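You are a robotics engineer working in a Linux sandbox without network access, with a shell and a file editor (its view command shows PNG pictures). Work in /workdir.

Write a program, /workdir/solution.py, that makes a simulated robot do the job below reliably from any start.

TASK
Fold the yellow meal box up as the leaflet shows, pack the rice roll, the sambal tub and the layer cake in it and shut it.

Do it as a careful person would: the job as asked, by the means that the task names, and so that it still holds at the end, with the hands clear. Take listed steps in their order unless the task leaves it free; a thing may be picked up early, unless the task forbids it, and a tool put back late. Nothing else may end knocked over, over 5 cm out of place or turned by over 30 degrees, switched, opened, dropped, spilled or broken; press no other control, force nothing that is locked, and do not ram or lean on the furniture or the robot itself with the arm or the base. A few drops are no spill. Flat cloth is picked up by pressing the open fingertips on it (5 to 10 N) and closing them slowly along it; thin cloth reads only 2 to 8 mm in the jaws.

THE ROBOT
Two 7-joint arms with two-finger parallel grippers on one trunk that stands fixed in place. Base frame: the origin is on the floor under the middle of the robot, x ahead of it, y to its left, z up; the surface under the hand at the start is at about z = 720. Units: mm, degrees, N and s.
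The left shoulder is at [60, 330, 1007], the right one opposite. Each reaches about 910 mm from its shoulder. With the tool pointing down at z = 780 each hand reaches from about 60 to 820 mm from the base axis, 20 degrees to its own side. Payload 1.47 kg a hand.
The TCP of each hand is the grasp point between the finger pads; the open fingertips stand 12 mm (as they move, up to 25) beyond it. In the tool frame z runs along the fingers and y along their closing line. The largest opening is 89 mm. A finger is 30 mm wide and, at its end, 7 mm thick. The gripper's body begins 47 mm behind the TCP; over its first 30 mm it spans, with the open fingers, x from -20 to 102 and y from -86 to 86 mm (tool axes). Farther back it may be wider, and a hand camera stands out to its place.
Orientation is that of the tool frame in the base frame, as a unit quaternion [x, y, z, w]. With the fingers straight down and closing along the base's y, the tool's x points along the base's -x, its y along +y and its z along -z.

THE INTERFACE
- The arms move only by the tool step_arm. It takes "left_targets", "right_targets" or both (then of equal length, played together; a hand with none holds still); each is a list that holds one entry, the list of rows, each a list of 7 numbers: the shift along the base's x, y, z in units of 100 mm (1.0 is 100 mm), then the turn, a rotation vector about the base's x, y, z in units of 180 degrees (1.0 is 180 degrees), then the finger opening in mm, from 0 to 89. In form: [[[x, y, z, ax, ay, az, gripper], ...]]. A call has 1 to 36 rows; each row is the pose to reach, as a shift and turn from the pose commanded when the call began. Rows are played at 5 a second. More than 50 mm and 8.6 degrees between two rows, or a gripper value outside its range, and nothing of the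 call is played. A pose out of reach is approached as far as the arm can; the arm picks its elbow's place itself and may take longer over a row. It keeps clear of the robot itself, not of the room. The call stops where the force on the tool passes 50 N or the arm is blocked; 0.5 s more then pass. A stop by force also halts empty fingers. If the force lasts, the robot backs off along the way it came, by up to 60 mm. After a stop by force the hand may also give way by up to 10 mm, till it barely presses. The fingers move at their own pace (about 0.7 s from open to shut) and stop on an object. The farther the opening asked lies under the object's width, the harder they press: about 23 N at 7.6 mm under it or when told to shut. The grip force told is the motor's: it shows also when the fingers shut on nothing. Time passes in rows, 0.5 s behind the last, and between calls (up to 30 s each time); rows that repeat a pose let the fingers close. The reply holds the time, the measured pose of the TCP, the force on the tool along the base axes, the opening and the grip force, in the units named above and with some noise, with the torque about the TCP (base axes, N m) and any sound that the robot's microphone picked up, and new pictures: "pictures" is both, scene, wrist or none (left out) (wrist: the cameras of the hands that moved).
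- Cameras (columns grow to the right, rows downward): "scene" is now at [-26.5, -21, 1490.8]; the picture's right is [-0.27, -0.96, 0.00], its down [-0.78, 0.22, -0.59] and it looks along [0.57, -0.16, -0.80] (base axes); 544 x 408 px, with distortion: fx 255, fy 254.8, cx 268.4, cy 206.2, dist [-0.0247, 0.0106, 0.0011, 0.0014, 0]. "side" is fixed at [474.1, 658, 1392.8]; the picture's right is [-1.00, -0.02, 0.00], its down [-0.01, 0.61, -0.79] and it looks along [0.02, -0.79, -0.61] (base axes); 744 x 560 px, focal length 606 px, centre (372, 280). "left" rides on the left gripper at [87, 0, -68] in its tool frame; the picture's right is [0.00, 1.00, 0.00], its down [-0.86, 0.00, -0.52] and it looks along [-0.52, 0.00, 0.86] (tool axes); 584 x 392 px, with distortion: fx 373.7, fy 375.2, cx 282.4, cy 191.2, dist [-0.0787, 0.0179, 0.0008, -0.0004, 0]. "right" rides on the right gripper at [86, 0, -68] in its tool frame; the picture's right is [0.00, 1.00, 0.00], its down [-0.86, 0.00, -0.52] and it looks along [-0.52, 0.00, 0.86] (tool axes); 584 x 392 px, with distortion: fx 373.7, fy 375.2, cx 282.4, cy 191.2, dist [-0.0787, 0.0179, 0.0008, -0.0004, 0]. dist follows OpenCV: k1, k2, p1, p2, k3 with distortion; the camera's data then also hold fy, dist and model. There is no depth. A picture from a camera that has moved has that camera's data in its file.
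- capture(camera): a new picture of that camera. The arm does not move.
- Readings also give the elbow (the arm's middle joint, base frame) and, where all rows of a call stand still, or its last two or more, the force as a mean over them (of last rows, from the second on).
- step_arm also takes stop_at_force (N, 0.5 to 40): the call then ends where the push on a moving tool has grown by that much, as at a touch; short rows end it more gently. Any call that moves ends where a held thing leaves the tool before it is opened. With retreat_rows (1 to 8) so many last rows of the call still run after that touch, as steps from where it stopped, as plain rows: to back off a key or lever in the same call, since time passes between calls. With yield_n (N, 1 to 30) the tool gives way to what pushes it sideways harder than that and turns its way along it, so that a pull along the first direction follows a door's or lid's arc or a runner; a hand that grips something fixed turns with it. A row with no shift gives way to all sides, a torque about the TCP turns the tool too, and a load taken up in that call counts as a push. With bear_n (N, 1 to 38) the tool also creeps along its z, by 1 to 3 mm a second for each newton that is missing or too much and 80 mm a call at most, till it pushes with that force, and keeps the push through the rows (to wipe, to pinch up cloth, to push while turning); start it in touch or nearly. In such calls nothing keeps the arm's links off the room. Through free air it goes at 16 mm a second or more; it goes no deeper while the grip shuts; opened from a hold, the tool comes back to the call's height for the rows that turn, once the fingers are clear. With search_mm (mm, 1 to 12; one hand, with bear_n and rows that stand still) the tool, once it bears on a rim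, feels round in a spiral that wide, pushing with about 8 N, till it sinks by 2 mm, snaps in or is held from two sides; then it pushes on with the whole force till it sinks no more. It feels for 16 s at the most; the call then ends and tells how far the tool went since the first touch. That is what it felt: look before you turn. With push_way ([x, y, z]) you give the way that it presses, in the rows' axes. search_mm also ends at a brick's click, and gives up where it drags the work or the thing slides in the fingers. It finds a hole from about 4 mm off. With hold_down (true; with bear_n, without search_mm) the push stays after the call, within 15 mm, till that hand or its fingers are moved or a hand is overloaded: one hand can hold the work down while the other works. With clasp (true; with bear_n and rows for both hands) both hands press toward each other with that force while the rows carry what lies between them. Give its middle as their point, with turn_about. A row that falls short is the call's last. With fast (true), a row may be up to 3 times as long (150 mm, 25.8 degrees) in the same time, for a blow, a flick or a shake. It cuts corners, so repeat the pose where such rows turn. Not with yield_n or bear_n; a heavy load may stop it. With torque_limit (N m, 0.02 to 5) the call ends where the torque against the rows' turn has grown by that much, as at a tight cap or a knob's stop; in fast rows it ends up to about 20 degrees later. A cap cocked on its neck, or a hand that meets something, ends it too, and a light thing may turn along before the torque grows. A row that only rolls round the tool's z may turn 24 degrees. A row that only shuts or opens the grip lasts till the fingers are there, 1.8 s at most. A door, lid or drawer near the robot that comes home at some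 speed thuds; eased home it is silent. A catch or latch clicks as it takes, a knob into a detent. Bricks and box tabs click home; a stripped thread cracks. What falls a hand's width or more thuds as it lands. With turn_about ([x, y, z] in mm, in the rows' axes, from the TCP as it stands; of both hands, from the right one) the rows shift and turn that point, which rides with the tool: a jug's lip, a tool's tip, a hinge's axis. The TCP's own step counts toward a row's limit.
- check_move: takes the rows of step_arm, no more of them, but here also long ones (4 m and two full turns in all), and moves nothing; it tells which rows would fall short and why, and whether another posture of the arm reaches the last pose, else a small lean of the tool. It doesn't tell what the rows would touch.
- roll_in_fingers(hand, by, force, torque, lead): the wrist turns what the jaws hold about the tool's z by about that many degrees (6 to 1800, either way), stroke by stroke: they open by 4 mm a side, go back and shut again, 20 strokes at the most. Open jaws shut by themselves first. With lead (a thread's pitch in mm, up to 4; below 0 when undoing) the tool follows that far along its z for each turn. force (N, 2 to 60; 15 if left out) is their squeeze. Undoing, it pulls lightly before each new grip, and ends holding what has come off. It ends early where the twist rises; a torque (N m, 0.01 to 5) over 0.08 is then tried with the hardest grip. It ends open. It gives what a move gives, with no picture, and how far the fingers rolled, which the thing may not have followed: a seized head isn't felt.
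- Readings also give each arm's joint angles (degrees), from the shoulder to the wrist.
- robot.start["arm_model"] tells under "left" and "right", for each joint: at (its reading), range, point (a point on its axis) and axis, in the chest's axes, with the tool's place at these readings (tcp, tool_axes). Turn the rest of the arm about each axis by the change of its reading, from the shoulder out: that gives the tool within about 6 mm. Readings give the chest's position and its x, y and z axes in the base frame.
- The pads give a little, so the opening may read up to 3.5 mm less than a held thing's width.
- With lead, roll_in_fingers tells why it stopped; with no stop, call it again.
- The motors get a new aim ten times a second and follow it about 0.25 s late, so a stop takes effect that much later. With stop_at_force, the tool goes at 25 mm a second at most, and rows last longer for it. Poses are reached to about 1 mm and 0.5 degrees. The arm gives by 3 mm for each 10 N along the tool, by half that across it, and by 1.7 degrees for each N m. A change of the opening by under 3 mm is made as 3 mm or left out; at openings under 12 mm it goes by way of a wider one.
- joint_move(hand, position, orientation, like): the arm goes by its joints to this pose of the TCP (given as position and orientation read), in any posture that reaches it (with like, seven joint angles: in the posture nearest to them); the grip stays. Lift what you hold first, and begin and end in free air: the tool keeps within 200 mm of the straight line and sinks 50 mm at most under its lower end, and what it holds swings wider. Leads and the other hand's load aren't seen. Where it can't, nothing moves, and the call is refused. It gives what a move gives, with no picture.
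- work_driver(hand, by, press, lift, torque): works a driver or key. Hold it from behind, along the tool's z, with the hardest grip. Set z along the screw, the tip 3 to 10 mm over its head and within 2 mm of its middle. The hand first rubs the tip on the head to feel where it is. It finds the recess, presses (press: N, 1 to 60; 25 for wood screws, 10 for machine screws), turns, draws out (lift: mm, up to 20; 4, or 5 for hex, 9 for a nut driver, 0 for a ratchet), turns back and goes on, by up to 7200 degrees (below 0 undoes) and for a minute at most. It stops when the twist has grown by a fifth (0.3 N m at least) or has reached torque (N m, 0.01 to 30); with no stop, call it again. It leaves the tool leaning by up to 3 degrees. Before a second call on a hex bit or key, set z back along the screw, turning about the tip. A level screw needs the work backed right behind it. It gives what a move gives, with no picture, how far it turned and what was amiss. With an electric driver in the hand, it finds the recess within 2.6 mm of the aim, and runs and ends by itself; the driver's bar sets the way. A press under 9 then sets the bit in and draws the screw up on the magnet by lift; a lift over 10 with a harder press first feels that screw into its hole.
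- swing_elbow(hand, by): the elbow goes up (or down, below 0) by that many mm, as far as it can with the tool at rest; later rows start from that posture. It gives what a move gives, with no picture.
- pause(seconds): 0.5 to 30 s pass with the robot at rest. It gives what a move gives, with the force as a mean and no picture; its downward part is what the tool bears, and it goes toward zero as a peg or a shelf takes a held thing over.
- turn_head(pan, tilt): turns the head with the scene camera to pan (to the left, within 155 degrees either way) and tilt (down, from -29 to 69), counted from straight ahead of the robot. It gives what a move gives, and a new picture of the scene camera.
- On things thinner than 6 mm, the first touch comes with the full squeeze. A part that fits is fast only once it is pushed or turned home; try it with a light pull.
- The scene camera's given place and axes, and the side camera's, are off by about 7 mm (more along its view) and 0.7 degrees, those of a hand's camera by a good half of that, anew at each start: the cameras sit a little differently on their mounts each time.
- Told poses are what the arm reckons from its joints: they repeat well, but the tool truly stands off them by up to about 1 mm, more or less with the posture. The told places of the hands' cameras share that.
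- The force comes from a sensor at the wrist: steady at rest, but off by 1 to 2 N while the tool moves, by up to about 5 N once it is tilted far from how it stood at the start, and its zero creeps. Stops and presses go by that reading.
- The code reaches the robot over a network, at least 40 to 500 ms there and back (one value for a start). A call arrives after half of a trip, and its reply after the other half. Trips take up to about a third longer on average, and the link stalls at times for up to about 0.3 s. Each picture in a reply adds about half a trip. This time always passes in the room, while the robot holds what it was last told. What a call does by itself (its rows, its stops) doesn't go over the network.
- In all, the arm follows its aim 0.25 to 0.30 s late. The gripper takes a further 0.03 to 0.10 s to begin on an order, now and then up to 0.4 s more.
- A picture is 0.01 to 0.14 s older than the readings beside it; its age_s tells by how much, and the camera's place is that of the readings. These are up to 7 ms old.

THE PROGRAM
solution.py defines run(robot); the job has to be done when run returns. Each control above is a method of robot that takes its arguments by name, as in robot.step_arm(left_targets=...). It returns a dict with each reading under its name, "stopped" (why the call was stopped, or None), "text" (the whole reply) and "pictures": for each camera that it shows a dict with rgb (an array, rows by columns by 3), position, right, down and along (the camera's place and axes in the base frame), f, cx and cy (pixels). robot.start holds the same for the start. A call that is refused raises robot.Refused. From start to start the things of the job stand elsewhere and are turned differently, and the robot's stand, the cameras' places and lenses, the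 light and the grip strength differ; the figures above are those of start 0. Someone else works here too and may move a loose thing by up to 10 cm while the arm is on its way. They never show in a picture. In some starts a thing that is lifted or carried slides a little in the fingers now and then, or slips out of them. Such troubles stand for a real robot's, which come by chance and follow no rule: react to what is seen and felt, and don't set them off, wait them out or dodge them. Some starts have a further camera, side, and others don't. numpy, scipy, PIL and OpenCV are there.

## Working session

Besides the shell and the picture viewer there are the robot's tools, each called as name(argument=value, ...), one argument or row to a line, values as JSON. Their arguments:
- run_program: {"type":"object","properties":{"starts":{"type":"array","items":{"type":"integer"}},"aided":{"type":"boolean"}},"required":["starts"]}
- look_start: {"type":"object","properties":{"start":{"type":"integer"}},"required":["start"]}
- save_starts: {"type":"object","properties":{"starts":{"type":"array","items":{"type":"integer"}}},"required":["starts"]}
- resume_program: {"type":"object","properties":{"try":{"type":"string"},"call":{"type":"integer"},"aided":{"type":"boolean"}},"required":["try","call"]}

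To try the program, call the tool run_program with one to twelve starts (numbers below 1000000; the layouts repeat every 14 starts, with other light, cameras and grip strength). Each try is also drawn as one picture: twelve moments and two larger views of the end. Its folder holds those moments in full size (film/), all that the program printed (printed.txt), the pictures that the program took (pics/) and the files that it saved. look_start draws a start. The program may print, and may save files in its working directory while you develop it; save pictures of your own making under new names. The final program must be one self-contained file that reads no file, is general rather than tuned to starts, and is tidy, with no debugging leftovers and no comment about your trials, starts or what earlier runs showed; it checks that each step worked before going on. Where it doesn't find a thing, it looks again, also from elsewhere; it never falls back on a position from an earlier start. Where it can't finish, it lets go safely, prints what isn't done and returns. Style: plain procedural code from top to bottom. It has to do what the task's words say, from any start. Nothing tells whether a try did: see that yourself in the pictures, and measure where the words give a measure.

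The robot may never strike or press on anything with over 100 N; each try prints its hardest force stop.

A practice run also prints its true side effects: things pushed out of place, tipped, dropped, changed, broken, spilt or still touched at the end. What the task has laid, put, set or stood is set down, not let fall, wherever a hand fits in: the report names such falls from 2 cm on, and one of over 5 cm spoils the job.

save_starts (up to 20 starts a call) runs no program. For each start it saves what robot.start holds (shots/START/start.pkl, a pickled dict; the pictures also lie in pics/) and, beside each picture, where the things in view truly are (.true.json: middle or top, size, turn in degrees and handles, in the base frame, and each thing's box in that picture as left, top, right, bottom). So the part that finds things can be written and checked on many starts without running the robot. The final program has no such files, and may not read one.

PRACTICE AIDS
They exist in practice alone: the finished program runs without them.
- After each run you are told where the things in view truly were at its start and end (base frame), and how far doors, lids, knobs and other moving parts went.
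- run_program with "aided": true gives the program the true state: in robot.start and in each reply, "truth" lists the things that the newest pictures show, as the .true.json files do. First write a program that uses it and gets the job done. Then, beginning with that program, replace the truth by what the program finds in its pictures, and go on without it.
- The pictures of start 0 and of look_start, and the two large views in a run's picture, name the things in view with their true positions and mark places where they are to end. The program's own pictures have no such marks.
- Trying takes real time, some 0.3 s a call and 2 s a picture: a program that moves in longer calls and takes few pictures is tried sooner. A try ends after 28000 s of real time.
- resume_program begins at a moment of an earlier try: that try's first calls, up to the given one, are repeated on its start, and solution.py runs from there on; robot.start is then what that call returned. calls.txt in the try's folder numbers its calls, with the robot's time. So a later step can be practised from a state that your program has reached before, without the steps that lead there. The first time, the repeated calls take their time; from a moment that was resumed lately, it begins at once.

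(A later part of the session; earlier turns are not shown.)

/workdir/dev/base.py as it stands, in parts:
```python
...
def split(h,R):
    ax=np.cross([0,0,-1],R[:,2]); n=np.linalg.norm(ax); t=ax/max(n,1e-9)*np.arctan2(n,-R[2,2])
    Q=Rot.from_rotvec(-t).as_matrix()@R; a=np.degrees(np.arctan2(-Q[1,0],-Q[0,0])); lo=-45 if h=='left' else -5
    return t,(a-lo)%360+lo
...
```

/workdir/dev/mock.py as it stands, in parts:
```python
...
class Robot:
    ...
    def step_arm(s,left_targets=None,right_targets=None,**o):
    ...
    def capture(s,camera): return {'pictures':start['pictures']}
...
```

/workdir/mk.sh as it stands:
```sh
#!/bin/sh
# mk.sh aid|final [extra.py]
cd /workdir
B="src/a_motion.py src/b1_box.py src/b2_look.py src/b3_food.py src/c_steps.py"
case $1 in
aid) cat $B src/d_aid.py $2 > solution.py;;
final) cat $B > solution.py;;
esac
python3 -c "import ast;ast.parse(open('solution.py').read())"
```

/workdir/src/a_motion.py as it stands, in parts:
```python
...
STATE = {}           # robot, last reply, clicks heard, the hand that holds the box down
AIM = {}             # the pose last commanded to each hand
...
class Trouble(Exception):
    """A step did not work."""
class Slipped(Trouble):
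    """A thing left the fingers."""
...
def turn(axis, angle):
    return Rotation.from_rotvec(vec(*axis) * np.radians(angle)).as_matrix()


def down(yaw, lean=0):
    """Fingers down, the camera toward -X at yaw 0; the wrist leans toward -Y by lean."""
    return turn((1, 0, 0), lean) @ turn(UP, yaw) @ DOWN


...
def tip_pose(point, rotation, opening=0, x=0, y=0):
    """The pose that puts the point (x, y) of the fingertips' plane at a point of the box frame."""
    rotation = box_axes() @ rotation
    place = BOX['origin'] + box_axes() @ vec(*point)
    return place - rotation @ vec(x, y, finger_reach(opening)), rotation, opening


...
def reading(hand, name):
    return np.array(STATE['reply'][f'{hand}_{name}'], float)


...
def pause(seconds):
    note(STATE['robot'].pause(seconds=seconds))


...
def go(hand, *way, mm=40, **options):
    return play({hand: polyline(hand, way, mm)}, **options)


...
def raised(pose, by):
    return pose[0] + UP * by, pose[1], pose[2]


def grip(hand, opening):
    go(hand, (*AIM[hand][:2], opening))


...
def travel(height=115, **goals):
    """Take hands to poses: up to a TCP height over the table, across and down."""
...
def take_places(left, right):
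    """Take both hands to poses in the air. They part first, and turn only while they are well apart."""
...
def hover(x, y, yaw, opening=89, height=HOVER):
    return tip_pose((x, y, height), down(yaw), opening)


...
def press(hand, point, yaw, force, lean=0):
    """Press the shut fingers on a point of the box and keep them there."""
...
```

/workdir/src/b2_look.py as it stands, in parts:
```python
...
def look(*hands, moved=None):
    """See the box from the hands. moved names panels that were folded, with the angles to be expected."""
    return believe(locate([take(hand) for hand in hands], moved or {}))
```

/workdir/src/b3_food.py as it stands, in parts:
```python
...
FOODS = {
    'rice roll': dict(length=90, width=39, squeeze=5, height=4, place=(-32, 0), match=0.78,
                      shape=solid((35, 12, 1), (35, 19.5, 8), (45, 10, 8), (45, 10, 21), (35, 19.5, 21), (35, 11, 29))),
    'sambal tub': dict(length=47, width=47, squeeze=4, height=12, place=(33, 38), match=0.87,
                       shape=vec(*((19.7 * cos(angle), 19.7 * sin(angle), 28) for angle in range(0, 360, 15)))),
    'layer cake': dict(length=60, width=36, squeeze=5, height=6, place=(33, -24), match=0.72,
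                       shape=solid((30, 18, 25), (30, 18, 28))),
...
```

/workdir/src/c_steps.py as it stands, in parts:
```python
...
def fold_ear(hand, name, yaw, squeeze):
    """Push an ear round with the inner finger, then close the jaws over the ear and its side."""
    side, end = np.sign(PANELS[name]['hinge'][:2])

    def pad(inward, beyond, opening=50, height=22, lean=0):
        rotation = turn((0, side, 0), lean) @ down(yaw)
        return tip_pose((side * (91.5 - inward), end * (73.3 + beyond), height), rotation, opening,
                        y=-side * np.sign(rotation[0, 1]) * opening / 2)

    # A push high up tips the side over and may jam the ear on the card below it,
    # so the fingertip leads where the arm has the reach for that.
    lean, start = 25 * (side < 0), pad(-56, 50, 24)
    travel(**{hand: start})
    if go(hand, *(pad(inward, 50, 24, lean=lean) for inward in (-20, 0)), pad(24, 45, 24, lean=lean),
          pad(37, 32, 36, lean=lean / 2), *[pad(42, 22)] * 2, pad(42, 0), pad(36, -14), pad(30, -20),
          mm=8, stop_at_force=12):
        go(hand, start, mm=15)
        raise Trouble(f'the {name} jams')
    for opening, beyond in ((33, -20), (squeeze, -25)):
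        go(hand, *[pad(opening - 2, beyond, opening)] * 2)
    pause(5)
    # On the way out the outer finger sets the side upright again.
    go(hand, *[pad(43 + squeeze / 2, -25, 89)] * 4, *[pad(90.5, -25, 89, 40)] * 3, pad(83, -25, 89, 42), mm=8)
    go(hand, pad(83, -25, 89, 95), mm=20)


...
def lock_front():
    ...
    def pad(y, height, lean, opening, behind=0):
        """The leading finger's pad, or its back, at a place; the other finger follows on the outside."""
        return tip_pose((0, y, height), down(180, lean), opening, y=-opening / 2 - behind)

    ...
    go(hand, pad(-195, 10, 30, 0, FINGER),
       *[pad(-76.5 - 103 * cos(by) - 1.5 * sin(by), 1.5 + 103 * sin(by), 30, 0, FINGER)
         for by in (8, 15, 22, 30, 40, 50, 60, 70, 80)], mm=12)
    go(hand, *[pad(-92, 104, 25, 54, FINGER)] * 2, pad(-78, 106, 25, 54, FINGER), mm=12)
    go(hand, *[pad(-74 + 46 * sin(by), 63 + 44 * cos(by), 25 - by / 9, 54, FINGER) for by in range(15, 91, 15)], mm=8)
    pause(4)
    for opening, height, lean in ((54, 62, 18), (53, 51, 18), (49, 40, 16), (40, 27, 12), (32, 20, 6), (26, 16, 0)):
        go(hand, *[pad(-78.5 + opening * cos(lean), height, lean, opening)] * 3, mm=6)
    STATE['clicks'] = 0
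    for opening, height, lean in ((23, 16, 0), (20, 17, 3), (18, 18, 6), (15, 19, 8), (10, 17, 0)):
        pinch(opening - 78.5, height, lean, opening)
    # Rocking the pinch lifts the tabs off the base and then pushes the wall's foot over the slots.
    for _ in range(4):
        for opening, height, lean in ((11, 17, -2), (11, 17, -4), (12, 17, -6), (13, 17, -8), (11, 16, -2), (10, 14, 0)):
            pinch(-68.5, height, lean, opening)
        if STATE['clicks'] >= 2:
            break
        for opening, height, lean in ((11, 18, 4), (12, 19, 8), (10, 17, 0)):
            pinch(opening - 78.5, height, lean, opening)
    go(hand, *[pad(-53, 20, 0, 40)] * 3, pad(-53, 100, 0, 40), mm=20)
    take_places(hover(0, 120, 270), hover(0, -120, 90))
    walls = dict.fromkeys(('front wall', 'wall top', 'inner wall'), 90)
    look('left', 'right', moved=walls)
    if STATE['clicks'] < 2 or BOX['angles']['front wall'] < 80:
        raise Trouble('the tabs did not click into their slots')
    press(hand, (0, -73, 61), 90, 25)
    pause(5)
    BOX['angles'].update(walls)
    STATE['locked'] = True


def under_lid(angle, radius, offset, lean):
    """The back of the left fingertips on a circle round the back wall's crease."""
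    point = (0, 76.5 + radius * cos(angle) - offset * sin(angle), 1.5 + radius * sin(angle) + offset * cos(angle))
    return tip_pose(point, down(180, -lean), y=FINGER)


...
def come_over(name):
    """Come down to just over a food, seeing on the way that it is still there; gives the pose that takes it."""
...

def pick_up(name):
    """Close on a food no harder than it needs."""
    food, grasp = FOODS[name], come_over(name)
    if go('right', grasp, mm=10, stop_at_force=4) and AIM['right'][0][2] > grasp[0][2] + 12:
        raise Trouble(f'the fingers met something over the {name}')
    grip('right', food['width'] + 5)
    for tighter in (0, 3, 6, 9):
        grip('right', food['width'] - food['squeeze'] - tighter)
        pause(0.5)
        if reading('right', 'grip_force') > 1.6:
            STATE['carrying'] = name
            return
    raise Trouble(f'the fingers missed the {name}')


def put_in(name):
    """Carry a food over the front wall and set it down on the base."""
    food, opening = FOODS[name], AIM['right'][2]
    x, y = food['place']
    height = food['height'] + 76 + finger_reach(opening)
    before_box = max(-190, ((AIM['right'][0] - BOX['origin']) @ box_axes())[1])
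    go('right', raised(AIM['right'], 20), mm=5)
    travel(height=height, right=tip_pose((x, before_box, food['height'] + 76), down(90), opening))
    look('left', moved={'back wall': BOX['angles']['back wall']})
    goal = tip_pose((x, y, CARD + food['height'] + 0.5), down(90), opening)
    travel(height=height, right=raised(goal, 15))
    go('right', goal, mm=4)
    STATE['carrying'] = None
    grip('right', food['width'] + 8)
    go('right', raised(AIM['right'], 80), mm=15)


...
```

resume_program(
  try="060_start28",
  call=360,
)

```text
start 28: the program ran to its end; ended at 1166 s after 306 calls; force stops 0; side effects: none; picture: runs/061_start28/film.png
truly, at the start (base frame, mm): yellow meal box middle [520.0, -91.0, 721.0], turned -9.0 degrees; rice roll middle [460.0, -404.0, 738.0], turned 74.0 degrees; yellow meal box inside top [520.0, -89.0, 723.0], turned -9.0 degrees; sambal tub middle [532.0, -424.0, 738.0], turned 74.0 degrees; layer cake middle [605.0, -445.0, 738.0], turned 74.0 degrees; yellow meal box left back ear middle [417.0, 29.0, 721.0], turned to 0.0 degrees (shut 90.0, open 0.0); yellow meal box back wall middle [536.0, 14.0, 721.0], turned to -0.0 degrees (shut 90.0, open 0.0); yellow meal box left side middle [401.0, -73.0, 721.0], turned to -0.0 degrees (shut 90.0, open 0.0); yellow meal box left lid wing middle [444.0, 133.0, 721.0], turned to 0.0 degrees (shut 90.0, open 0.0); yellow meal box lid middle [552.0, 113.0, 721.0], turned to 0.0 degrees (shut 90.0, open 0.0); yellow meal box right back ear middle [655.0, -8.0, 721.0], turned to 0.0 degrees (shut 90.0, open 0.0); yellow meal box left front ear middle [385.0, -174.0, 721.0], turned to -0.0 degrees (shut 90.0, open 0.0); serving tray middle [532.0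, -424.0, 725.0], turned 74.0 degrees; yellow meal box front wall middle [504.0, -195.0, 721.0], turned to -0.0 degrees (shut 90.0, open 0.0); yellow meal box right side middle [639.0, -109.0, 721.0], turned to -0.0 degrees (shut 90.0, open 0.0); yellow meal box right lid wing middle [660.0, 100.0, 721.0], turned to 0.0 degrees (shut 90.0, open 0.0)
truly, at the end (base frame, mm): yellow meal box middle [503.0, -60.0, 721.0], turned -14.0 degrees; rice roll middle [473.0, -53.0, 737.0], turned -104.0 degrees; yellow meal box inside top [504.0, -58.0, 723.0], turned -14.0 degrees; sambal tub middle [545.0, -33.0, 737.0], turned 15.0 degrees; layer cake middle [604.0, -445.0, 738.0], turned 74.0 degrees; yellow meal box lid flap middle [565.0, 190.0, 840.0], turned to 54.1 degrees (shut 90.0, open 0.0); serving tray middle [532.0, -424.0, 725.0], turned 74.0 degrees; yellow meal box lid middle [549.0, 125.0, 782.0], turned to -0.5 degrees (shut 90.0, open 0.0); yellow meal box right lid wing middle [629.0, 98.0, 803.0], turned to 97.4 degrees (shut 90.0, open 0.0); yellow meal box left lid wing middle [465.0, 139.0, 804.0], turned to 94.1 degrees (shut 90.0, open 0.0); yellow meal box back wall middle [528.0, 39.0, 735.0], turned to 28.3 degrees (shut 90.0, open 0.0); meal box leaflet middle [867.0, -388.0, 853.0], turned -85.0 degrees; yellow meal box right back ear middle [580.0, -5.0, 750.0], turned to 92.1 degrees (shut 90.0, open 0.0); yellow meal box left back ear middle [461.0, 25.0, 750.0], turned to 92.7 degrees (shut 90.0, open 0.0); yellow meal box right front ear middle [545.0, -146.0, 750.0], turned to 89.6 degrees (shut 90.0, open 0.0); yellow meal box left side middle [415.0, -38.0, 751.0], turned to 91.1 degrees (shut 90.0, open 0.0)
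truly, parts that move: yellow meal box left back ear turns from 90 (shut) to 0 (open) degrees: 0 at the start, -53.4 to 157.6 on the way, 92.7 at the end; yellow meal box back wall turns from 90 (shut) to 0 (open) degrees: -0 at the start, -0.5 to 82.2 on the way, 28.3 at the end; yellow meal box left side turns from 90 (shut) to 0 (open) degrees: -0 at the start, -0 to 153.4 on the way, 91.1 at the end; yellow meal box left lid wing turns from 90 (shut) to 0 (open) degrees: 0 at the start, 0 to 160 on the way, 94.1 at the end; yellow meal box lid turns from 90 (shut) to 0 (open) degrees: 0 at the start, -0.5 to 13.5 on the way, -0.5 at the end; yellow meal box right back ear turns from 90 (shut) to 0 (open) degrees: 0 at the start, -68.3 to 157 on the way, 92.1 at the end; yellow meal box left front ear turns from 90 (shut) to 0 (open) degrees: -0 at the start, -53.4 to 157.8 on the way, 89.6 at the end; yellow meal box front wall turns from 90 (shut) to 0 (open) degrees: -0 at the start, -0.5 to 90.5 on the way, 89.5 at the end
start 785.80:41.0/0.1
787.00:28.1/18.9
time_s: 787.0 left_position: [556.4, 153.9, 960.7] left_orie ... []
788.30:31.6/1.4
789.60:31.6/1.8
790.90:31.6/1.5
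air 0 [] [1.2 1.2 1.3 1.7]
```

```bash
cd /workdir; cat > solution.py <<'E'
import numpy as np
from scipy.spatial.transform import Rotation as Ro
def run(robot):
    Y=Ro.from_quat(robot.start['right_orientation']).as_matrix()[:,1]
    def g(w,rows=1,y=0,**k):
        ws=w if isinstance(w,list) else [w]*rows
        return robot.step_arm(right_targets=[[[*map(float,Y*y/100),0,0,0,float(x)] for x in ws]],**k)
    def s(r): return f"{r['right_grip_width']:.1f}/{r['right_grip_force']:.1f}"
    print('steps',[s(g(w)) for w in (37.5,34.3,31.1)],s(robot.pause(seconds=.5)))
    for name,seq in (('41>31',[31]),('steps',[37.5,34.3,31.1]),('ramp',[[37.5,34.3,31.1]])):
        out=[]
        for i in range(14):
            g(46); g(41,y=(-1)**i*(i%4)*.6); out.append(' '.join(s(g(w)) for w in seq).split(' ')[-1])
        print(name,' '.join(out))
    g(60); robot.step_arm(right_targets=[[[0,0,.4,0,0,0,60.],[0,0,.8,0,0,0,60.]]])
E
```

```text
(no output)
```

resume_program(
  try="060_start28",
  call=360,
)

```text
start 28: the program ran to its end; ended at 1001 s after 160 calls; force stops 0; side effects: none; picture: runs/062_start28/film.png
truly, at the start (base frame, mm): yellow meal box middle [520.0, -91.0, 721.0], turned -9.0 degrees; rice roll middle [460.0, -404.0, 738.0], turned 74.0 degrees; yellow meal box inside top [520.0, -89.0, 723.0], turned -9.0 degrees; sambal tub middle [532.0, -424.0, 738.0], turned 74.0 degrees; layer cake middle [605.0, -445.0, 738.0], turned 74.0 degrees; yellow meal box left back ear middle [417.0, 29.0, 721.0], turned to 0.0 degrees (shut 90.0, open 0.0); yellow meal box back wall middle [536.0, 14.0, 721.0], turned to -0.0 degrees (shut 90.0, open 0.0); yellow meal box left side middle [401.0, -73.0, 721.0], turned to -0.0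 degrees (shut 90.0, open 0.0); yellow meal box left lid wing middle [444.0, 133.0, 721.0], turned to 0.0 degrees (shut 90.0, open 0.0); yellow meal box lid middle [552.0, 113.0, 721.0], turned to 0.0 degrees (shut 90.0, open 0.0); yellow meal box right back ear middle [655.0, -8.0, 721.0], turned to 0.0 degrees (shut 90.0, open 0.0); yellow meal box left front ear middle [385.0, -174.0, 721.0], turned to -0.0 degrees (shut 90.0, open 0.0); serving tray middle [532.0, -424.0, 725.0], turned 74.0 degrees; yellow meal box front wall middle [504.0, -195.0, 721.0], turned to -0.0 degrees (shut 90.0, open 0.0); yellow meal box right side middle [639.0, -109.0, 721.0], turned to -0.0 degrees (shut 90.0, open 0.0); yellow meal box right lid wing middle [660.0, 100.0, 721.0], turned to 0.0 degrees (shut 90.0, open 0.0)
truly, at the end (base frame, mm): yellow meal box middle [503.0, -60.0, 721.0], turned -14.0 degrees; rice roll middle [473.0, -53.0, 737.0], turned -104.0 degrees; yellow meal box inside top [504.0, -58.0, 723.0], turned -14.0 degrees; sambal tub middle [545.0, -33.0, 737.0], turned 15.0 degrees; layer cake middle [591.0, -440.0, 738.0], turned 74.0 degrees; yellow meal box lid flap middle [565.0, 190.0, 840.0], turned to 54.1 degrees (shut 90.0, open 0.0); serving tray middle [532.0, -424.0, 725.0], turned 74.0 degrees; yellow meal box lid middle [549.0, 125.0, 782.0], turned to -0.5 degrees (shut 90.0, open 0.0); yellow meal box right lid wing middle [629.0, 98.0, 803.0], turned to 97.4 degrees (shut 90.0, open 0.0); yellow meal box left lid wing middle [465.0, 139.0, 804.0], turned to 94.1 degrees (shut 90.0, open 0.0); yellow meal box back wall middle [528.0, 39.0, 735.0], turned to 28.3 degrees (shut 90.0, open 0.0); yellow meal box right back ear middle [580.0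, -5.0, 750.0], turned to 92.1 degrees (shut 90.0, open 0.0); yellow meal box left back ear middle [461.0, 25.0, 750.0], turned to 92.7 degrees (shut 90.0, open 0.0); meal box leaflet middle [867.0, -388.0, 853.0], turned -85.0 degrees; yellow meal box right front ear middle [545.0, -146.0, 750.0], turned to 89.6 degrees (shut 90.0, open 0.0); yellow meal box left side middle [415.0, -38.0, 751.0], turned to 91.1 degrees (shut 90.0, open 0.0)
truly, parts that move: yellow meal box left back ear turns from 90 (shut) to 0 (open) degrees: 0 at the start, 0 to 92.7 on the way, 92.7 at the end; yellow meal box back wall turns from 90 (shut) to 0 (open) degrees: -0 at the start, -0 to 28.3 on the way, 28.3 at the end; yellow meal box left side turns from 90 (shut) to 0 (open) degrees: -0 at the start, -0 to 91.1 on the way, 91.1 at the end; yellow meal box left lid wing turns from 90 (shut) to 0 (open) degrees: 0 at the start, 0 to 94.1 on the way, 94.1 at the end; yellow meal box lid turns from 90 (shut) to 0 (open) degrees: 0 at the start, -0.5 to 0 on the way, -0.5 at the end; yellow meal box right back ear turns from 90 (shut) to 0 (open) degrees: 0 at the start, 0 to 92.1 on the way, 92.1 at the end; yellow meal box left front ear turns from 90 (shut) to 0 (open) degrees: -0 at the start, -0 to -0 on the way, -0 at the end; yellow meal box front wall turns from 90 (shut) to 0 (open) degrees: -0 at the start, -0 to -0 on the way, -0 at the end
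steps ['36.7/0.1', '34.3/1.7', '32.0/2.0'] 32.0/1.4
41>31 31.6/2.1 31.6/2.6 30.8/2.5 31.2/1.7 30.4/2.8 30.8/1.6 31.6/1.4 29.2/17.0 30.8/2.0 31.6/1.4 31.2/1.9 32.0/2.3 31.2/2.4 32.0/2.4
steps 31.2/1.9 30.8/3.3 31.2/2.3 30.8/2.5 31.6/1.9 30.8/2.8 31.2/1.6 30.8/1.9 31.2/2.0 30.8/1.5 32.0/1.5 31.2/1.7 32.0/0.6 31.2/1.8
ramp 31.2/1.7 31.2/1.5 31.6/1.0 30.8/2.7 31.2/2.0 30.8/2.2 31.2/2.5 31.6/1.1 30.8/2.6 31.2/1.6 30.8/2.2 31.6/1.6 30.8/1.9 31.2/1.7
```

```bash
cd /workdir; cat > solution.py <<'E'
import numpy as np
def run(robot):
    def g(w):
        return robot.step_arm(right_targets=[[[0,0,0,0,0,0,float(w)]]])
    def s(r): return f"{r['time_s']:.1f}:{r['right_grip_width']:.1f}/{r['right_grip_force']:.1f}"
    print(s(g(31)),s(robot.pause(seconds=.5)),s(g(28)))
    out=[]
    for _ in range(8):
        r=robot.capture(camera='right'); out.append(s(r) if 'right_grip_width' in r else '-')
    print(out,s(robot.pause(seconds=.5)),s(robot.pause(seconds=8)))
    g(60); robot.step_arm(right_targets=[[[0,0,.4,0,0,0,60.],[0,0,.8,0,0,0,60.]]])
E
```

```text
(no output)
```

resume_program(
  try="060_start28",
  call=360,
)

```text
start 28: the program ran to its end; ended at 807 s after 15 calls; force stops 0; side effects: meal cake broken; picture: runs/063_start28/film.png
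truly, at the start (base frame, mm): yellow meal box middle [520.0, -91.0, 721.0], turned -9.0 degrees; rice roll middle [460.0, -404.0, 738.0], turned 74.0 degrees; yellow meal box inside top [520.0, -89.0, 723.0], turned -9.0 degrees; sambal tub middle [532.0, -424.0, 738.0], turned 74.0 degrees; layer cake middle [605.0, -445.0, 738.0], turned 74.0 degrees; yellow meal box left back ear middle [417.0, 29.0, 721.0], turned to 0.0 degrees (shut 90.0, open 0.0); yellow meal box back wall middle [536.0, 14.0, 721.0], turned to -0.0 degrees (shut 90.0, open 0.0); yellow meal box left side middle [401.0, -73.0, 721.0], turned to -0.0 degrees (shut 90.0, open 0.0); yellow meal box left lid wing middle [444.0, 133.0, 721.0], turned to 0.0 degrees (shut 90.0, open 0.0); yellow meal box lid middle [552.0, 113.0, 721.0], turned to 0.0 degrees (shut 90.0, open 0.0); yellow meal box right back ear middle [655.0, -8.0, 721.0], turned to 0.0 degrees (shut 90.0, open 0.0); yellow meal box left front ear middle [385.0, -174.0, 721.0], turned to -0.0 degrees (shut 90.0, open 0.0); serving tray middle [532.0, -424.0, 725.0], turned 74.0 degrees; yellow meal box front wall middle [504.0, -195.0, 721.0], turned to -0.0 degrees (shut 90.0, open 0.0); yellow meal box right side middle [639.0, -109.0, 721.0], turned to -0.0 degrees (shut 90.0, open 0.0); yellow meal box right lid wing middle [660.0, 100.0, 721.0], turned to 0.0 degrees (shut 90.0, open 0.0)
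truly, at the end (base frame, mm): yellow meal box middle [503.0, -60.0, 721.0], turned -14.0 degrees; rice roll middle [473.0, -53.0, 737.0], turned -104.0 degrees; yellow meal box inside top [504.0, -58.0, 723.0], turned -14.0 degrees; sambal tub middle [545.0, -33.0, 737.0], turned 15.0 degrees; layer cake middle [604.0, -445.0, 738.0], turned 74.0 degrees; yellow meal box lid flap middle [565.0, 190.0, 840.0], turned to 54.1 degrees (shut 90.0, open 0.0); serving tray middle [532.0, -424.0, 725.0], turned 74.0 degrees; yellow meal box lid middle [549.0, 125.0, 782.0], turned to -0.5 degrees (shut 90.0, open 0.0); yellow meal box right lid wing middle [629.0, 98.0, 803.0], turned to 97.4 degrees (shut 90.0, open 0.0); yellow meal box left lid wing middle [465.0, 139.0, 804.0], turned to 94.1 degrees (shut 90.0, open 0.0); yellow meal box back wall middle [528.0, 39.0, 735.0], turned to 28.3 degrees (shut 90.0, open 0.0); meal box leaflet middle [867.0, -388.0, 853.0], turned -85.0 degrees; yellow meal box right back ear middle [580.0, -5.0, 750.0], turned to 92.1 degrees (shut 90.0, open 0.0); yellow meal box left back ear middle [461.0, 25.0, 750.0], turned to 92.7 degrees (shut 90.0, open 0.0); yellow meal box right front ear middle [545.0, -146.0, 750.0], turned to 89.6 degrees (shut 90.0, open 0.0); yellow meal box left side middle [415.0, -38.0, 751.0], turned to 91.1 degrees (shut 90.0, open 0.0)
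truly, parts that move: yellow meal box left back ear turns from 90 (shut) to 0 (open) degrees: 0 at the start, 0 to 92.7 on the way, 92.7 at the end; yellow meal box back wall turns from 90 (shut) to 0 (open) degrees: -0 at the start, -0 to 28.3 on the way, 28.3 at the end; yellow meal box left side turns from 90 (shut) to 0 (open) degrees: -0 at the start, -0 to 91.1 on the way, 91.1 at the end; yellow meal box left lid wing turns from 90 (shut) to 0 (open) degrees: 0 at the start, 0 to 94.1 on the way, 94.1 at the end; yellow meal box lid turns from 90 (shut) to 0 (open) degrees: 0 at the start, -0.5 to 0 on the way, -0.5 at the end; yellow meal box right back ear turns from 90 (shut) to 0 (open) degrees: 0 at the start, 0 to 92.1 on the way, 92.1 at the end; yellow meal box left front ear turns from 90 (shut) to 0 (open) degrees: -0 at the start, -0 to -0 on the way, -0 at the end; yellow meal box front wall turns from 90 (shut) to 0 (open) degrees: -0 at the start, -0 to -0 on the way, -0 at the end
787.0:28.1/18.9 788.3:31.6/1.4 790.3:31.2/0.0
['-', '-', '-', '-', '-', '-', '-', '-'] 794.9:28.9/2.8 803.7:28.9/2.8
```

```bash
cd /workdir; sed -n '/== fold in the back ears/,/== fold and lock/p' runs/060_start40/trace.txt | grep -E "fold_ear<|==" | sed -E 's/ r\[[^ ]* / /; s/(Lfe|Rfe)=[0-9]+ //g' | cut -c1-170 | head -30; echo; for r in 060_start28 060_start29 060_start33; do sed -n '/== fold in the back ears/,/== fold and lock/p' runs/$r/trace.txt | grep -E "fold_ear<" | sed -E 's/ r\[[^ ]* / /; s/(Lfe|Rfe)=[0-9]+ //g' | cut -c1-150 | sed -n '8,9p'; done
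```

```text
== fold in the back ears
132 302s fold_ear<fold_ears l[87,53,23]F[0,1,1]g50/0 Ls=91 Rs=88 Lbe=-27 Rbe=141 box=[0, 1, 2],-0.4,0  
133 303s fold_ear<fold_ears l[77,53,22]F[0,0,0]g33/1 Ls=91 Rs=89 Lbe=-27 Rbe=140 box=[0, 1, 2],-0.4,0  
134 305s fold_ear<fold_ears l[83,48,22]F[0,1,1]g21/0 Ls=91 Rs=89 Lbe=-27 Rbe=157 box=[0, 1, 2],-0.4,0  
136 315s fold_ear<fold_ears l[53,48,41]F[0,0,1]g89/0 Ls=91 Rs=92 Lbe=-27 Rbe=93 B=-1 box=[0, 1, 2],-0.4,0  
137 316s fold_ear<fold_ears l[53,48,95]F[0,0,0]g89/0 Ls=91 Rs=92 Lbe=-27 Rbe=93 B=-1 box=[0, 1, 2],-0.4,0  
141 324s fold_ear<fold_ears l[-139,122,6]F[-1,1,2]g24/0 Ls=91 Rs=92 Lbe=-21 Rbe=93 box=[1, 1, 2],0.7,0  stopped in row 4 (left hand): the force on the tool changed by as 
142 327s fold_ear<fold_ears l[-159,123,21]F[0,0,0]g24/0 Ls=91 Rs=92 Lbe=-21 Rbe=93 box=[2, 2, 2],0.7,0  
== fold in the back ears
156 349s fold_ear<fold_ears l[-137,125,6]F[-2,3,5]g24/0 Ls=91 Rs=92 Lbe=-21 Rbe=92 box=[0, 1, 2],-0.6,0  stopped in row 4 (left hand): the force on the tool changed by as
157 351s fold_ear<fold_ears l[-160,123,22]F[0,0,0]g24/0 Ls=91 Rs=92 Lbe=-21 Rbe=92 box=[0, 1, 2],-0.6,0  
== fold in the back ears
171 379s fold_ear<fold_ears l[-86,53,22]F[1,0,1]g50/1 Ls=90 Rs=92 Lbe=142 Rbe=92 box=[0, 1, 2],-0.4,0  
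172 380s fold_ear<fold_ears l[-77,53,22]F[0,1,0]g34/0 Ls=89 Rs=92 Lbe=140 Rbe=92 box=[0, 1, 2],-0.4,0  
173 382s fold_ear<fold_ears l[-83,48,22]F[-1,1,0]g19/1 Ls=90 Rs=92 Lbe=159 Rbe=92 box=[1, 1, 2],-0.4,0  
175 391s fold_ear<fold_ears l[-52,49,42]F[0,0,0]g89/0 Ls=91 Rs=92 Lbe=93 Rbe=92 box=[1, 1, 2],-0.4,0  
176 393s fold_ear<fold_ears l[-53,48,95]F[0,0,0]g89/0 Ls=91 Rs=92 Lbe=93 Rbe=92 box=[1, 1, 2],-0.4,0  
== fold and lock the front wall

135 307s fold_ear<fold_ears l[-83,49,23]F[-1,1,-1]g20/1 Ls=91 Rs=92 Lbe=158 Rbe=92 T=1 box=[0, 1, 2],-0.5,0  
137 316s fold_ear<fold_ears l[-53,49,42]F[-1,0,-1]g89/0 Ls=91 Rs=92 Lbe=93 Rbe=92 T=1 box=[0, 1, 2],-0.5,0  
135 282s fold_ear<fold_ears l[-83,48,22]F[-1,1,-1]g19/1 Ls=90 Rs=92 Lbe=158 Rbe=91 box=[0, 1, 2],-0.6,0  
137 291s fold_ear<fold_ears l[-53,48,42]F[0,-1,-1]g89/0 Ls=90 Rs=92 Lbe=93 Rbe=91 box=[0, 1, 2],-0.6,0  
138 277s fold_ear<fold_ears l[-83,48,23]F[0,1,0]g20/0 Ls=90 Rs=92 Lbe=157 Rbe=92 box=[0, 1, 2],-0.2,0  
140 286s fold_ear<fold_ears l[-53,48,42]F[1,0,0]g89/0 Ls=91 Rs=92 Lbe=92 Rbe=92 box=[0, 1, 2],-0.2,0  
```

```bash
cd /workdir; grep -E "^(13[7-9]|14[0-2]|15[4-7]|169|17[01]) " runs/060_start40/q.txt | cut -d']' -f1-2; sed -n '/^137 /,/^141 /p' runs/060_start40/trace.txt | cut -c1-90; for r in 060_start28 060_start29 060_start32 060_start33 060_start35 060_start37; do n=$(sed -n '/== fold in the back ears/,/== fold and lock/p' runs/$r/trace.txt | grep "travel<fold_ear " | tail -1 | cut -d' ' -f1); echo $r; grep -E "^($n|$((n+1))) " runs/$r/q.txt | cut -d']' -f1; done
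```

```text
137 [31.5, 28.9, -4.0, 101.8, 2.4, 49.4, 103.7] [222.0, 234.9, 1238.1
138 [25.3, 13.8, -7.2, 118.2, 2.2, 48.1, 94.1] [172.0, 284.9, 1279.1
140 [28.6, 2.7, -3.1, 153.8, 0.2, 23.5, 102.7] [119.8, 301.0, 1297.2
141 [69.6, 14.7, -55.4, 157.6, -66.5, -12.0, 162.6] [136.0, 247.9, 1283.1
142 [28.2, 2.7, -2.9, 153.9, 0.4, 23.5, 102.5] [120.1, 301.0, 1297.0
155 [27.0, 2.7, -1.9, 154.0, 0.0, 23.3, 102.9] [119.9, 301.0, 1296.8
156 [71.9, 16.5, -58.3, 156.5, -69.9, -13.2, 167.3] [136.2, 239.0, 1280.1
157 [16.0, 2.7, 9.1, 153.9, -0.4, 23.3, 102.8] [121.0, 304.0, 1296.9
170 [11.4, 3.0, 13.2, 153.6, -1.1, 23.6, 102.5] [123.0, 304.9, 1296.8
171 [20.6, 16.2, 10.7, 135.2, -5.6, 28.8, 113.2] [179.9, 275.0, 1273.9
137 316s fold_ear<fold_ears l[53,48,95]F[0,0,0]g89/0 r[-1,-104,3]F[-3,-3,18]g0/22 Ls=91 Rs
138 318s travel<fold_ears l[0,150,129]F[0,0,1]g89/0 r[-1,-104,3]F[-3,-4,19]g0/22 Ls=91 Rs=
140 322s travel<fold_ear l[-159,123,22]F[0,0,1]g24/0 r[0,-104,3]F[-4,-3,19]g0/22 Ls=91 Rs=
141 324s fold_ear<fold_ears l[-139,122,6]F[-1,1,2]g24/0 r[0,-105,4]F[0,0,1]g0/22 Ls=91 Rs=
060_start28
132 [42.5, 2.9, -20.4, 153.8, 2.3, 23.8, 95.2
133 [18.1, 15.5, 10.9, 136.5, -6.8, 28.4, 110.3
060_start29
132 [30.3, 4.1, -9.5, 152.2, 1.8, 23.9, 92.7
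133 [23.8, 16.2, 5.0, 135.1, -2.9, 28.9, 104.8
060_start32
156 [29.5, 2.8, -8.5, 154.1, 1.2, 23.4, 95.1
157 [11.9, 15.7, 16.3, 136.9, -9.2, 28.3, 111.0
060_start33
135 [43.5, 2.3, -21.2, 154.5, 1.9, 23.4, 96.7
136 [13.0, 15.5, 16.1, 137.0, -9.3, 28.1, 112.8
060_start35
139 [42.3, 1.8, -18.7, 155.0, 0.9, 23.3, 100.5
140 [8.5, 15.9, 21.0, 136.9, -11.8, 28.3, 117.1
060_start37
136 [4.5, 3.2, 15.1, 153.2, -2.4, 23.7, 95.7
137 [-6.1, 18.5, 33.2, 135.6, -20.9, 30.1, 118.0
```

```bash
cd /workdir; for r in 060_start28 060_start33 060_start40; do n=$(sed -n '/== fold in the front ears/,/== fold in the back/p' runs/$r/trace.txt | grep "travel<fold_ear " | tail -1 | cut -d' ' -f1); echo $r; grep -E "^($n|$((n+1))) " runs/$r/q.txt | cut -d']' -f3; done; ls dev; cat dev/mg.py; python3 - <<'E'
import glob,re,numpy as np,collections
lo=collections.defaultdict(lambda:[999,999,0,0])
for d in glob.glob('/workdir/runs/060_*'):
    step={}; s=''
    for l in open(d+'/trace.txt'):
        if l.startswith('=='): s=l[3:].strip()
        else: step[int(l.split()[0])]=s
    for l in open(d+'/q.txt'):
        n=int(l.split()[0]); a=[np.array(eval(x)) for x in re.findall(r'\[[^\]]*\]',l)]
        for i,q in enumerate((a[0],a[2])):
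            v=lo[step.get(n,'')]; v[i]=min(v[i],q[5]); v[2+i]=max(v[2+i],q[3])
for k,v in lo.items(): print(k,'min j6 l,r / max j4',v)
E
```

```text
060_start28
 [49.1, 9.2, -0.4, 145.1, 0.1, 25.6, 153.2
 [74.0, 26.3, -29.2, 123.7, 22.0, 34.7, 134.0
060_start33
 [58.8, 8.9, -10.1, 145.7, 3.3, 25.6, 150.1
 [73.3, 25.7, -28.5, 124.0, 20.6, 34.8, 134.0
060_start40
 [41.0, 7.0, 4.9, 148.2, -1.8, 25.0, 150.1
 [69.4, 23.3, -26.1, 127.0, 18.8, 33.3, 132.3
b_truth.py
base.py
base0.py
cam.py
cand.pkl
cr.py
disp.py
e1.py
e10.py
e11.py
e2.py
e3.py
e4.py
e5.py
e6.py
e7.py
e8.py
e9.py
fcand.py
fcol.py
ff.py
fit.py
fo.py
food.py
foodpics.pkl
fs.py
kin.py
lay.py
m.py
mg.py
mock.py
mv.py
outline.py
ov.py
pos.py
pp.py
rep.py
seq.py
vt.py
x0.py
x1.py
x2.py
x3.py
import glob,re,sys,pickle,numpy as np
for d in sys.argv[1:]:
    step={}; cur='begin'
    for l in open(d+'/trace.txt'):
        if l.startswith('=='): cur=l[3:].strip()[-9:]
        else: step[int(l.split()[0])]=cur
    y0=pickle.load(open(sorted(glob.glob(d+'/state*.pkl'))[0],'rb'))[4].get('first y',0)
    Q=[(int(l.split()[0]),[np.array(eval(x)) for x in re.findall(r'\[.*?\]',l)]) for l in open(d+'/q.txt')]
    e=min(Q,key=lambda q:q[1][3][1]); out=f"{d[5:]} elbow-wall {e[1][3][1]-(y0-510):.0f} {step.get(e[0])}"
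    for h,i in (('L',0),('R',2)):
        m=min(Q,key=lambda q:q[1][i][3]); out+=f" | {h} reach {657*(1-np.cos(np.radians(m[1][i][3]-22.6)/2)):.0f} {step.get(m[0])}"
        out+=' j7:'+','.join(sorted({step.get(n,'') for n,a in Q if abs(a[i][6])>172}))
    print(out)
 min j6 l,r / max j4 [np.float64(66.8), np.float64(65.7), np.float64(108.6), np.float64(153.9)]
lay out the blank min j6 l,r / max j4 [np.float64(25.8), np.float64(26.3), np.float64(137.5), np.float64(153.9)]
calibrate the cameras min j6 l,r / max j4 [np.float64(54.7), np.float64(41.6), np.float64(142.1), np.float64(141.6)]
fold up the left side min j6 l,r / max j4 [np.float64(6.9), np.float64(44.6), np.float64(154.2), np.float64(109.3)]
fold up the right side min j6 l,r / max j4 [np.float64(30.1), np.float64(45.8), np.float64(152.4), np.float64(111.1)]
fold in the front ears min j6 l,r / max j4 [np.float64(31.4), np.float64(25.0), np.float64(135.6), np.float64(148.2)]
fold in the back ears min j6 l,r / max j4 [np.float64(-13.2), np.float64(32.0), np.float64(157.6), np.float64(127.5)]
fold and lock the front wall min j6 l,r / max j4 [np.float64(31.4), np.float64(21.4), np.float64(124.4), np.float64(143.6)]
draw the box over min j6 l,r / max j4 [np.float64(47.6), np.float64(33.3), np.float64(124.1), np.float64(130.1)]
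crease the left wing min j6 l,r / max j4 [np.float64(3.7), np.float64(18.8), np.float64(150.7), np.float64(111.2)]
crease the right wing min j6 l,r / max j4 [np.float64(43.4), np.float64(8.9), np.float64(141.7), np.float64(122.0)]
crease the flap min j6 l,r / max j4 [np.float64(34.4), np.float64(10.9), np.float64(115.9), np.float64(130.3)]
raise the back wall min j6 l,r / max j4 [np.float64(53.4), np.float64(13.6), np.float64(109.0), np.float64(127.3)]
pack the rice roll min j6 l,r / max j4 [np.float64(64.4), np.float64(22.7), np.float64(104.7), np.float64(147.3)]
pack the sambal tub min j6 l,r / max j4 [np.float64(64.4), np.float64(23.4), np.float64(104.6), np.float64(148.1)]
pack the layer cake min j6 l,r / max j4 [np.float64(64.4), np.float64(23.1), np.float64(104.4), np.float64(147.0)]
shut the lid min j6 l,r / max j4 [np.float64(37.4), np.float64(26.9), np.float64(125.6), np.float64(141.9)]
```

```bash
cd /workdir; python3 - <<'E'
import glob,re,numpy as np
for d in sorted(glob.glob('/workdir/runs/060_*')+glob.glob('/workdir/runs/059_*')):
    step={}; s=''
    for l in open(d+'/trace.txt'):
        if l.startswith('=='): s=l[3:].strip()[-10:]
        else: step[int(l.split()[0])]=s+':'+l.split()[2].split('<')[0]
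    out=[]; seen=set()
    for l in open(d+'/q.txt'):
        n=int(l.split()[0]); a=[np.array(eval(x)) for x in re.findall(r'\[[^\]]*\]',l)]
        for h,q in zip('lr',(a[0],a[2])):
            if q[5]<12 and (h,step.get(n,'').split(':')[0]) not in seen: seen.add((h,step.get(n,'').split(':')[0])); out.append(f"{h} {step.get(n)} {q[4]:.0f}/{q[5]:.0f}")
    print(d[-11:],' | '.join(out))
E
```

```text
059_start12 l  left side:bend -16/9 | l  left wing:bend -13/4 | r right wing:travel 2/10
/059_start2 l  left side:bend 1/8 | l  left wing:bend -14/4 | r right wing:travel -4/10
059_start23 l  left side:bend -2/8 | l  left wing:bend -12/4 | r right wing:keep_elbow_up 9/11 | r e the flap:lift_hands 8/11
/059_start5 l  left side:bend -8/8 | l  left wing:bend -12/4 | r right wing:travel 2/10
060_start28 l  left side:bend -4/8 | l  left wing:bend -10/4 | r right wing:travel 1/10 | r e the flap:lift_hands 18/12
060_start29 l  left side:bend -3/8 | l  left wing:bend -9/4 | r right wing:travel -14/11 | r e the flap:lift_hands 18/11
060_start32 l  left side:bend -20/8 | l  left wing:bend -10/4 | r right wing:travel -12/11
060_start33 l  left side:bend -6/8 | l  left wing:bend -9/4 | r right wing:travel 14/11
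060_start35 l  left side:bend -14/8 | l  left wing:bend -11/4 | r right wing:travel -13/11
060_start37 l  left side:bend -10/7 | l  left wing:bend -11/4 | r right wing:travel -6/10 | r e the flap:lift_hands 6/11
060_start39 l  left side:bend -10/8
060_start40 l  left side:bend -19/11 | l  back ears:fold_ear -66/-12 | l  left wing:bend -4/4 | r right wing:travel -4/9 | r e the flap:lift_hands 32/12
```

```bash
cd /workdir; python3 - <<'E'
p='src/c_steps.py'; s=open(p).read()
def rep(a,b):
    global s
    assert s.count(a)==1,(a,s.count(a)); s=s.replace(a,b)
rep('''        rotation = turn((0, side, 0), lean) @ down(yaw)
        return tip_pose((side * (91.5 - inward), end * (73.3 + beyond), height), rotation, opening,
''','''        rotation = turn((0.7 * end, side, 0), lean) @ down(yaw)
        return tip_pose((side * (91.5 - inward), end * (73.3 + beyond), height + lean / 6), rotation, opening,
''')
rep('''    # A push high up tips the side over and may jam the ear on the card below it,
    # so the fingertip leads where the arm has the reach for that.
    lean, start = 25 * (side < 0), pad(-56, 50, 24)
''','''    # A push high up tips the side over and may jam the ear on the card below it, so the fingertip leads where
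    # the arm has the reach for that. The hand leans aslant, as the wrist would flip in line with the forearm.
    lean, start = 22 * (side < 0), pad(-56, 50, 24)
''')
rep("    STATE['clicks'] = 0\n","")
old=s[s.index("    go(hand, *[pad(-53, 20, 0, 40)] * 3"):s.index("def under_lid")]
rep(old,'''    go(hand, *[pad(-53, 20, 0, 40)] * 3, pad(-53, 100, 0, 40), mm=20)
    BOX['angles'].update(dict.fromkeys(('front wall', 'wall top', 'inner wall'), 90))
    if STATE['clicks'] < 2:
        raise Trouble('the tabs did not click into their slots')
    take_places(hover(0, 120, 270), hover(0, -120, 90))
    look('left', 'right')
    press(hand, (0, -73, 61), 90, 25)
    pause(5)
    STATE['locked'] = True


''')
old=s[s.index("def pick_up(name):"):s.index("def put_in(name):")]
rep(old,'''def borne():
    pause(0.5)
    return -reading('right', 'ft_force')[2]


def pick_up(name):
    """Close on a food gently and no farther than it needs, lift it a little, and feel its weight."""
    food, grasp = FOODS[name], come_over(name)
    empty = borne()
    if go('right', grasp, mm=10, stop_at_force=4) and AIM['right'][0][2] > grasp[0][2] + 12:
        raise Trouble(f'the fingers met something over the {name}')
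    for spare in (5, 0.5, -food['squeeze']):
        grip('right', food['width'] + spare)
    pause(0.5)
    STATE['carrying'] = name
    go('right', raised(AIM['right'], 20), mm=5)
    if borne() - empty < 0.15:
        raise Slipped('it did not come up with the fingers')


''')
rep("    go('right', raised(AIM['right'], 20), mm=5)\n    travel(height=height, right=tip_pose((x, before_box","    travel(height=height, right=tip_pose((x, before_box")
rep('''        pick_up(name)
        try:
            put_in(name)
        except Slipped:
            print(f'The {name} slipped out of the fingers.')
            STATE['carrying'] = None
            pause(1)
''','''        try:
            pick_up(name)
            put_in(name)
        except Slipped as why:
            print(f'Carrying the {name}: {why}')
            STATE['carrying'] = None
            grip('right', FOODS[name]['width'] + 10)
''')
open(p,'w').write(s)
p='src/b3_food.py'; s=open(p).read()
rep("length=60, width=36, squeeze=5","length=60, width=36, squeeze=4"); open(p,'w').write(s)
E
cat > solution.py <<'E'
import numpy as np
def run(robot):
    def g(w,z=0):
        return robot.step_arm(right_targets=[[[0,0,z*k/400,0,0,0,float(w)] for k in (range(1,5) if z else [0])]])
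    def f(): return [round(robot.pause(seconds=.5)['right_ft_force'][2],2) for _ in range(4)]
    g(46); g(46,35); print('empty',f()); g(46,-35)
    for w in (41,36.5,32): r=g(w); print(r['right_grip_width'],r['right_grip_force'])
    robot.pause(seconds=.5); g(32,20); print('held',f()); g(32,40); print('held',f()); g(32,-40); g(32,-20); g(46); g(46,35); print('empty',f())
E
```

```text
(no output)
```

resume_program(
  try="060_start28",
  call=360,
)

```text
start 28: the program ran to its end; ended at 825 s after 29 calls; force stops 0; side effects: none; picture: runs/064_start28/film.png
truly, at the start (base frame, mm): yellow meal box middle [520.0, -91.0, 721.0], turned -9.0 degrees; rice roll middle [460.0, -404.0, 738.0], turned 74.0 degrees; yellow meal box inside top [520.0, -89.0, 723.0], turned -9.0 degrees; sambal tub middle [532.0, -424.0, 738.0], turned 74.0 degrees; layer cake middle [605.0, -445.0, 738.0], turned 74.0 degrees; yellow meal box left back ear middle [417.0, 29.0, 721.0], turned to 0.0 degrees (shut 90.0, open 0.0); yellow meal box back wall middle [536.0, 14.0, 721.0], turned to -0.0 degrees (shut 90.0, open 0.0); yellow meal box left side middle [401.0, -73.0, 721.0], turned to -0.0 degrees (shut 90.0, open 0.0); yellow meal box left lid wing middle [444.0, 133.0, 721.0], turned to 0.0 degrees (shut 90.0, open 0.0); yellow meal box lid middle [552.0, 113.0, 721.0], turned to 0.0 degrees (shut 90.0, open 0.0); yellow meal box right back ear middle [655.0, -8.0, 721.0], turned to 0.0 degrees (shut 90.0, open 0.0); yellow meal box left front ear middle [385.0, -174.0, 721.0], turned to -0.0 degrees (shut 90.0, open 0.0); serving tray middle [532.0, -424.0, 725.0], turned 74.0 degrees; yellow meal box front wall middle [504.0, -195.0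, 721.0], turned to -0.0 degrees (shut 90.0, open 0.0); yellow meal box right side middle [639.0, -109.0, 721.0], turned to -0.0 degrees (shut 90.0, open 0.0); yellow meal box right lid wing middle [660.0, 100.0, 721.0], turned to 0.0 degrees (shut 90.0, open 0.0)
truly, at the end (base frame, mm): yellow meal box middle [503.0, -60.0, 721.0], turned -14.0 degrees; rice roll middle [473.0, -53.0, 737.0], turned -104.0 degrees; yellow meal box inside top [504.0, -58.0, 723.0], turned -14.0 degrees; sambal tub middle [545.0, -33.0, 737.0], turned 15.0 degrees; layer cake middle [605.0, -444.0, 738.0], turned 74.0 degrees; serving tray middle [532.0, -424.0, 725.0], turned 74.0 degrees; yellow meal box lid flap middle [565.0, 190.0, 840.0], turned to 54.1 degrees (shut 90.0, open 0.0); yellow meal box lid middle [549.0, 125.0, 782.0], turned to -0.5 degrees (shut 90.0, open 0.0); yellow meal box right lid wing middle [629.0, 98.0, 803.0], turned to 97.4 degrees (shut 90.0, open 0.0); yellow meal box left lid wing middle [465.0, 139.0, 804.0], turned to 94.1 degrees (shut 90.0, open 0.0); yellow meal box back wall middle [528.0, 39.0, 735.0], turned to 28.3 degrees (shut 90.0, open 0.0); meal box leaflet middle [867.0, -388.0, 853.0], turned -85.0 degrees; yellow meal box right back ear middle [580.0, -5.0, 750.0], turned to 92.1 degrees (shut 90.0, open 0.0); yellow meal box left back ear middle [461.0, 25.0, 750.0], turned to 92.7 degrees (shut 90.0, open 0.0); yellow meal box right front ear middle [545.0, -146.0, 750.0], turned to 89.6 degrees (shut 90.0, open 0.0); yellow meal box left side middle [415.0, -38.0, 751.0], turned to 91.1 degrees (shut 90.0, open 0.0)
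truly, parts that move: yellow meal box left back ear turns from 90 (shut) to 0 (open) degrees: 0 at the start, 0 to 92.7 on the way, 92.7 at the end; yellow meal box back wall turns from 90 (shut) to 0 (open) degrees: -0 at the start, -0 to 28.3 on the way, 28.3 at the end; yellow meal box left side turns from 90 (shut) to 0 (open) degrees: -0 at the start, -0 to 91.1 on the way, 91.1 at the end; yellow meal box left lid wing turns from 90 (shut) to 0 (open) degrees: 0 at the start, 0 to 94.1 on the way, 94.1 at the end; yellow meal box lid turns from 90 (shut) to 0 (open) degrees: 0 at the start, -0.5 to 0 on the way, -0.5 at the end; yellow meal box right back ear turns from 90 (shut) to 0 (open) degrees: 0 at the start, 0 to 92.1 on the way, 92.1 at the end; yellow meal box left front ear turns from 90 (shut) to 0 (open) degrees: -0 at the start, -0 to -0 on the way, -0 at the end; yellow meal box front wall turns from 90 (shut) to 0 (open) degrees: -0 at the start, -0 to -0 on the way, -0 at the end
empty [-0.6, -0.6, -0.6, -0.6]
41.0 0.0
35.9 0.3
31.6 4.4
held [-1.2, -1.1, -1.1, -1.1]
held [-1.2, -1.1, -1.1, -1.2]
empty [-0.3, -0.3, -0.3, -0.2]
```

```bash
cd /workdir; python3 - <<'E'
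p='src/c_steps.py'; s=open(p).read()
def rep(a,b):
    global s
    assert s.count(a)==1,(a,s.count(a)); s=s.replace(a,b)
old=s[s.index("def borne():"):s.index("def put_in(name):")]
rep(old,'''def pick_up(name):
    """Close on a food gently and no farther than it needs, and lift it a little."""
    food, grasp = FOODS[name], come_over(name)
    if go('right', grasp, mm=10, stop_at_force=4) and AIM['right'][0][2] > grasp[0][2] + 12:
        raise Trouble(f'the fingers met something over the {name}')
    for spare in (5, 0.5, -food['squeeze']):
        grip('right', food['width'] + spare)
    first = reading('right', 'grip_force')
    pause(0.5)
    if max(first, reading('right', 'grip_force')) < 0.6:
        raise Slipped('the fingers missed it')
    STATE['carrying'] = name
    go('right', raised(AIM['right'], 20), mm=5)


''')
rep("print(f'Carrying the {name}: {why}')","print(f'Taking the {name}: {why}')")
open(p,'w').write(s)
E
./mk.sh aid && python3 dev/mock.py
```

```text
The box is folded, packed and shut.
calls 318 time 895.2999999999992
```

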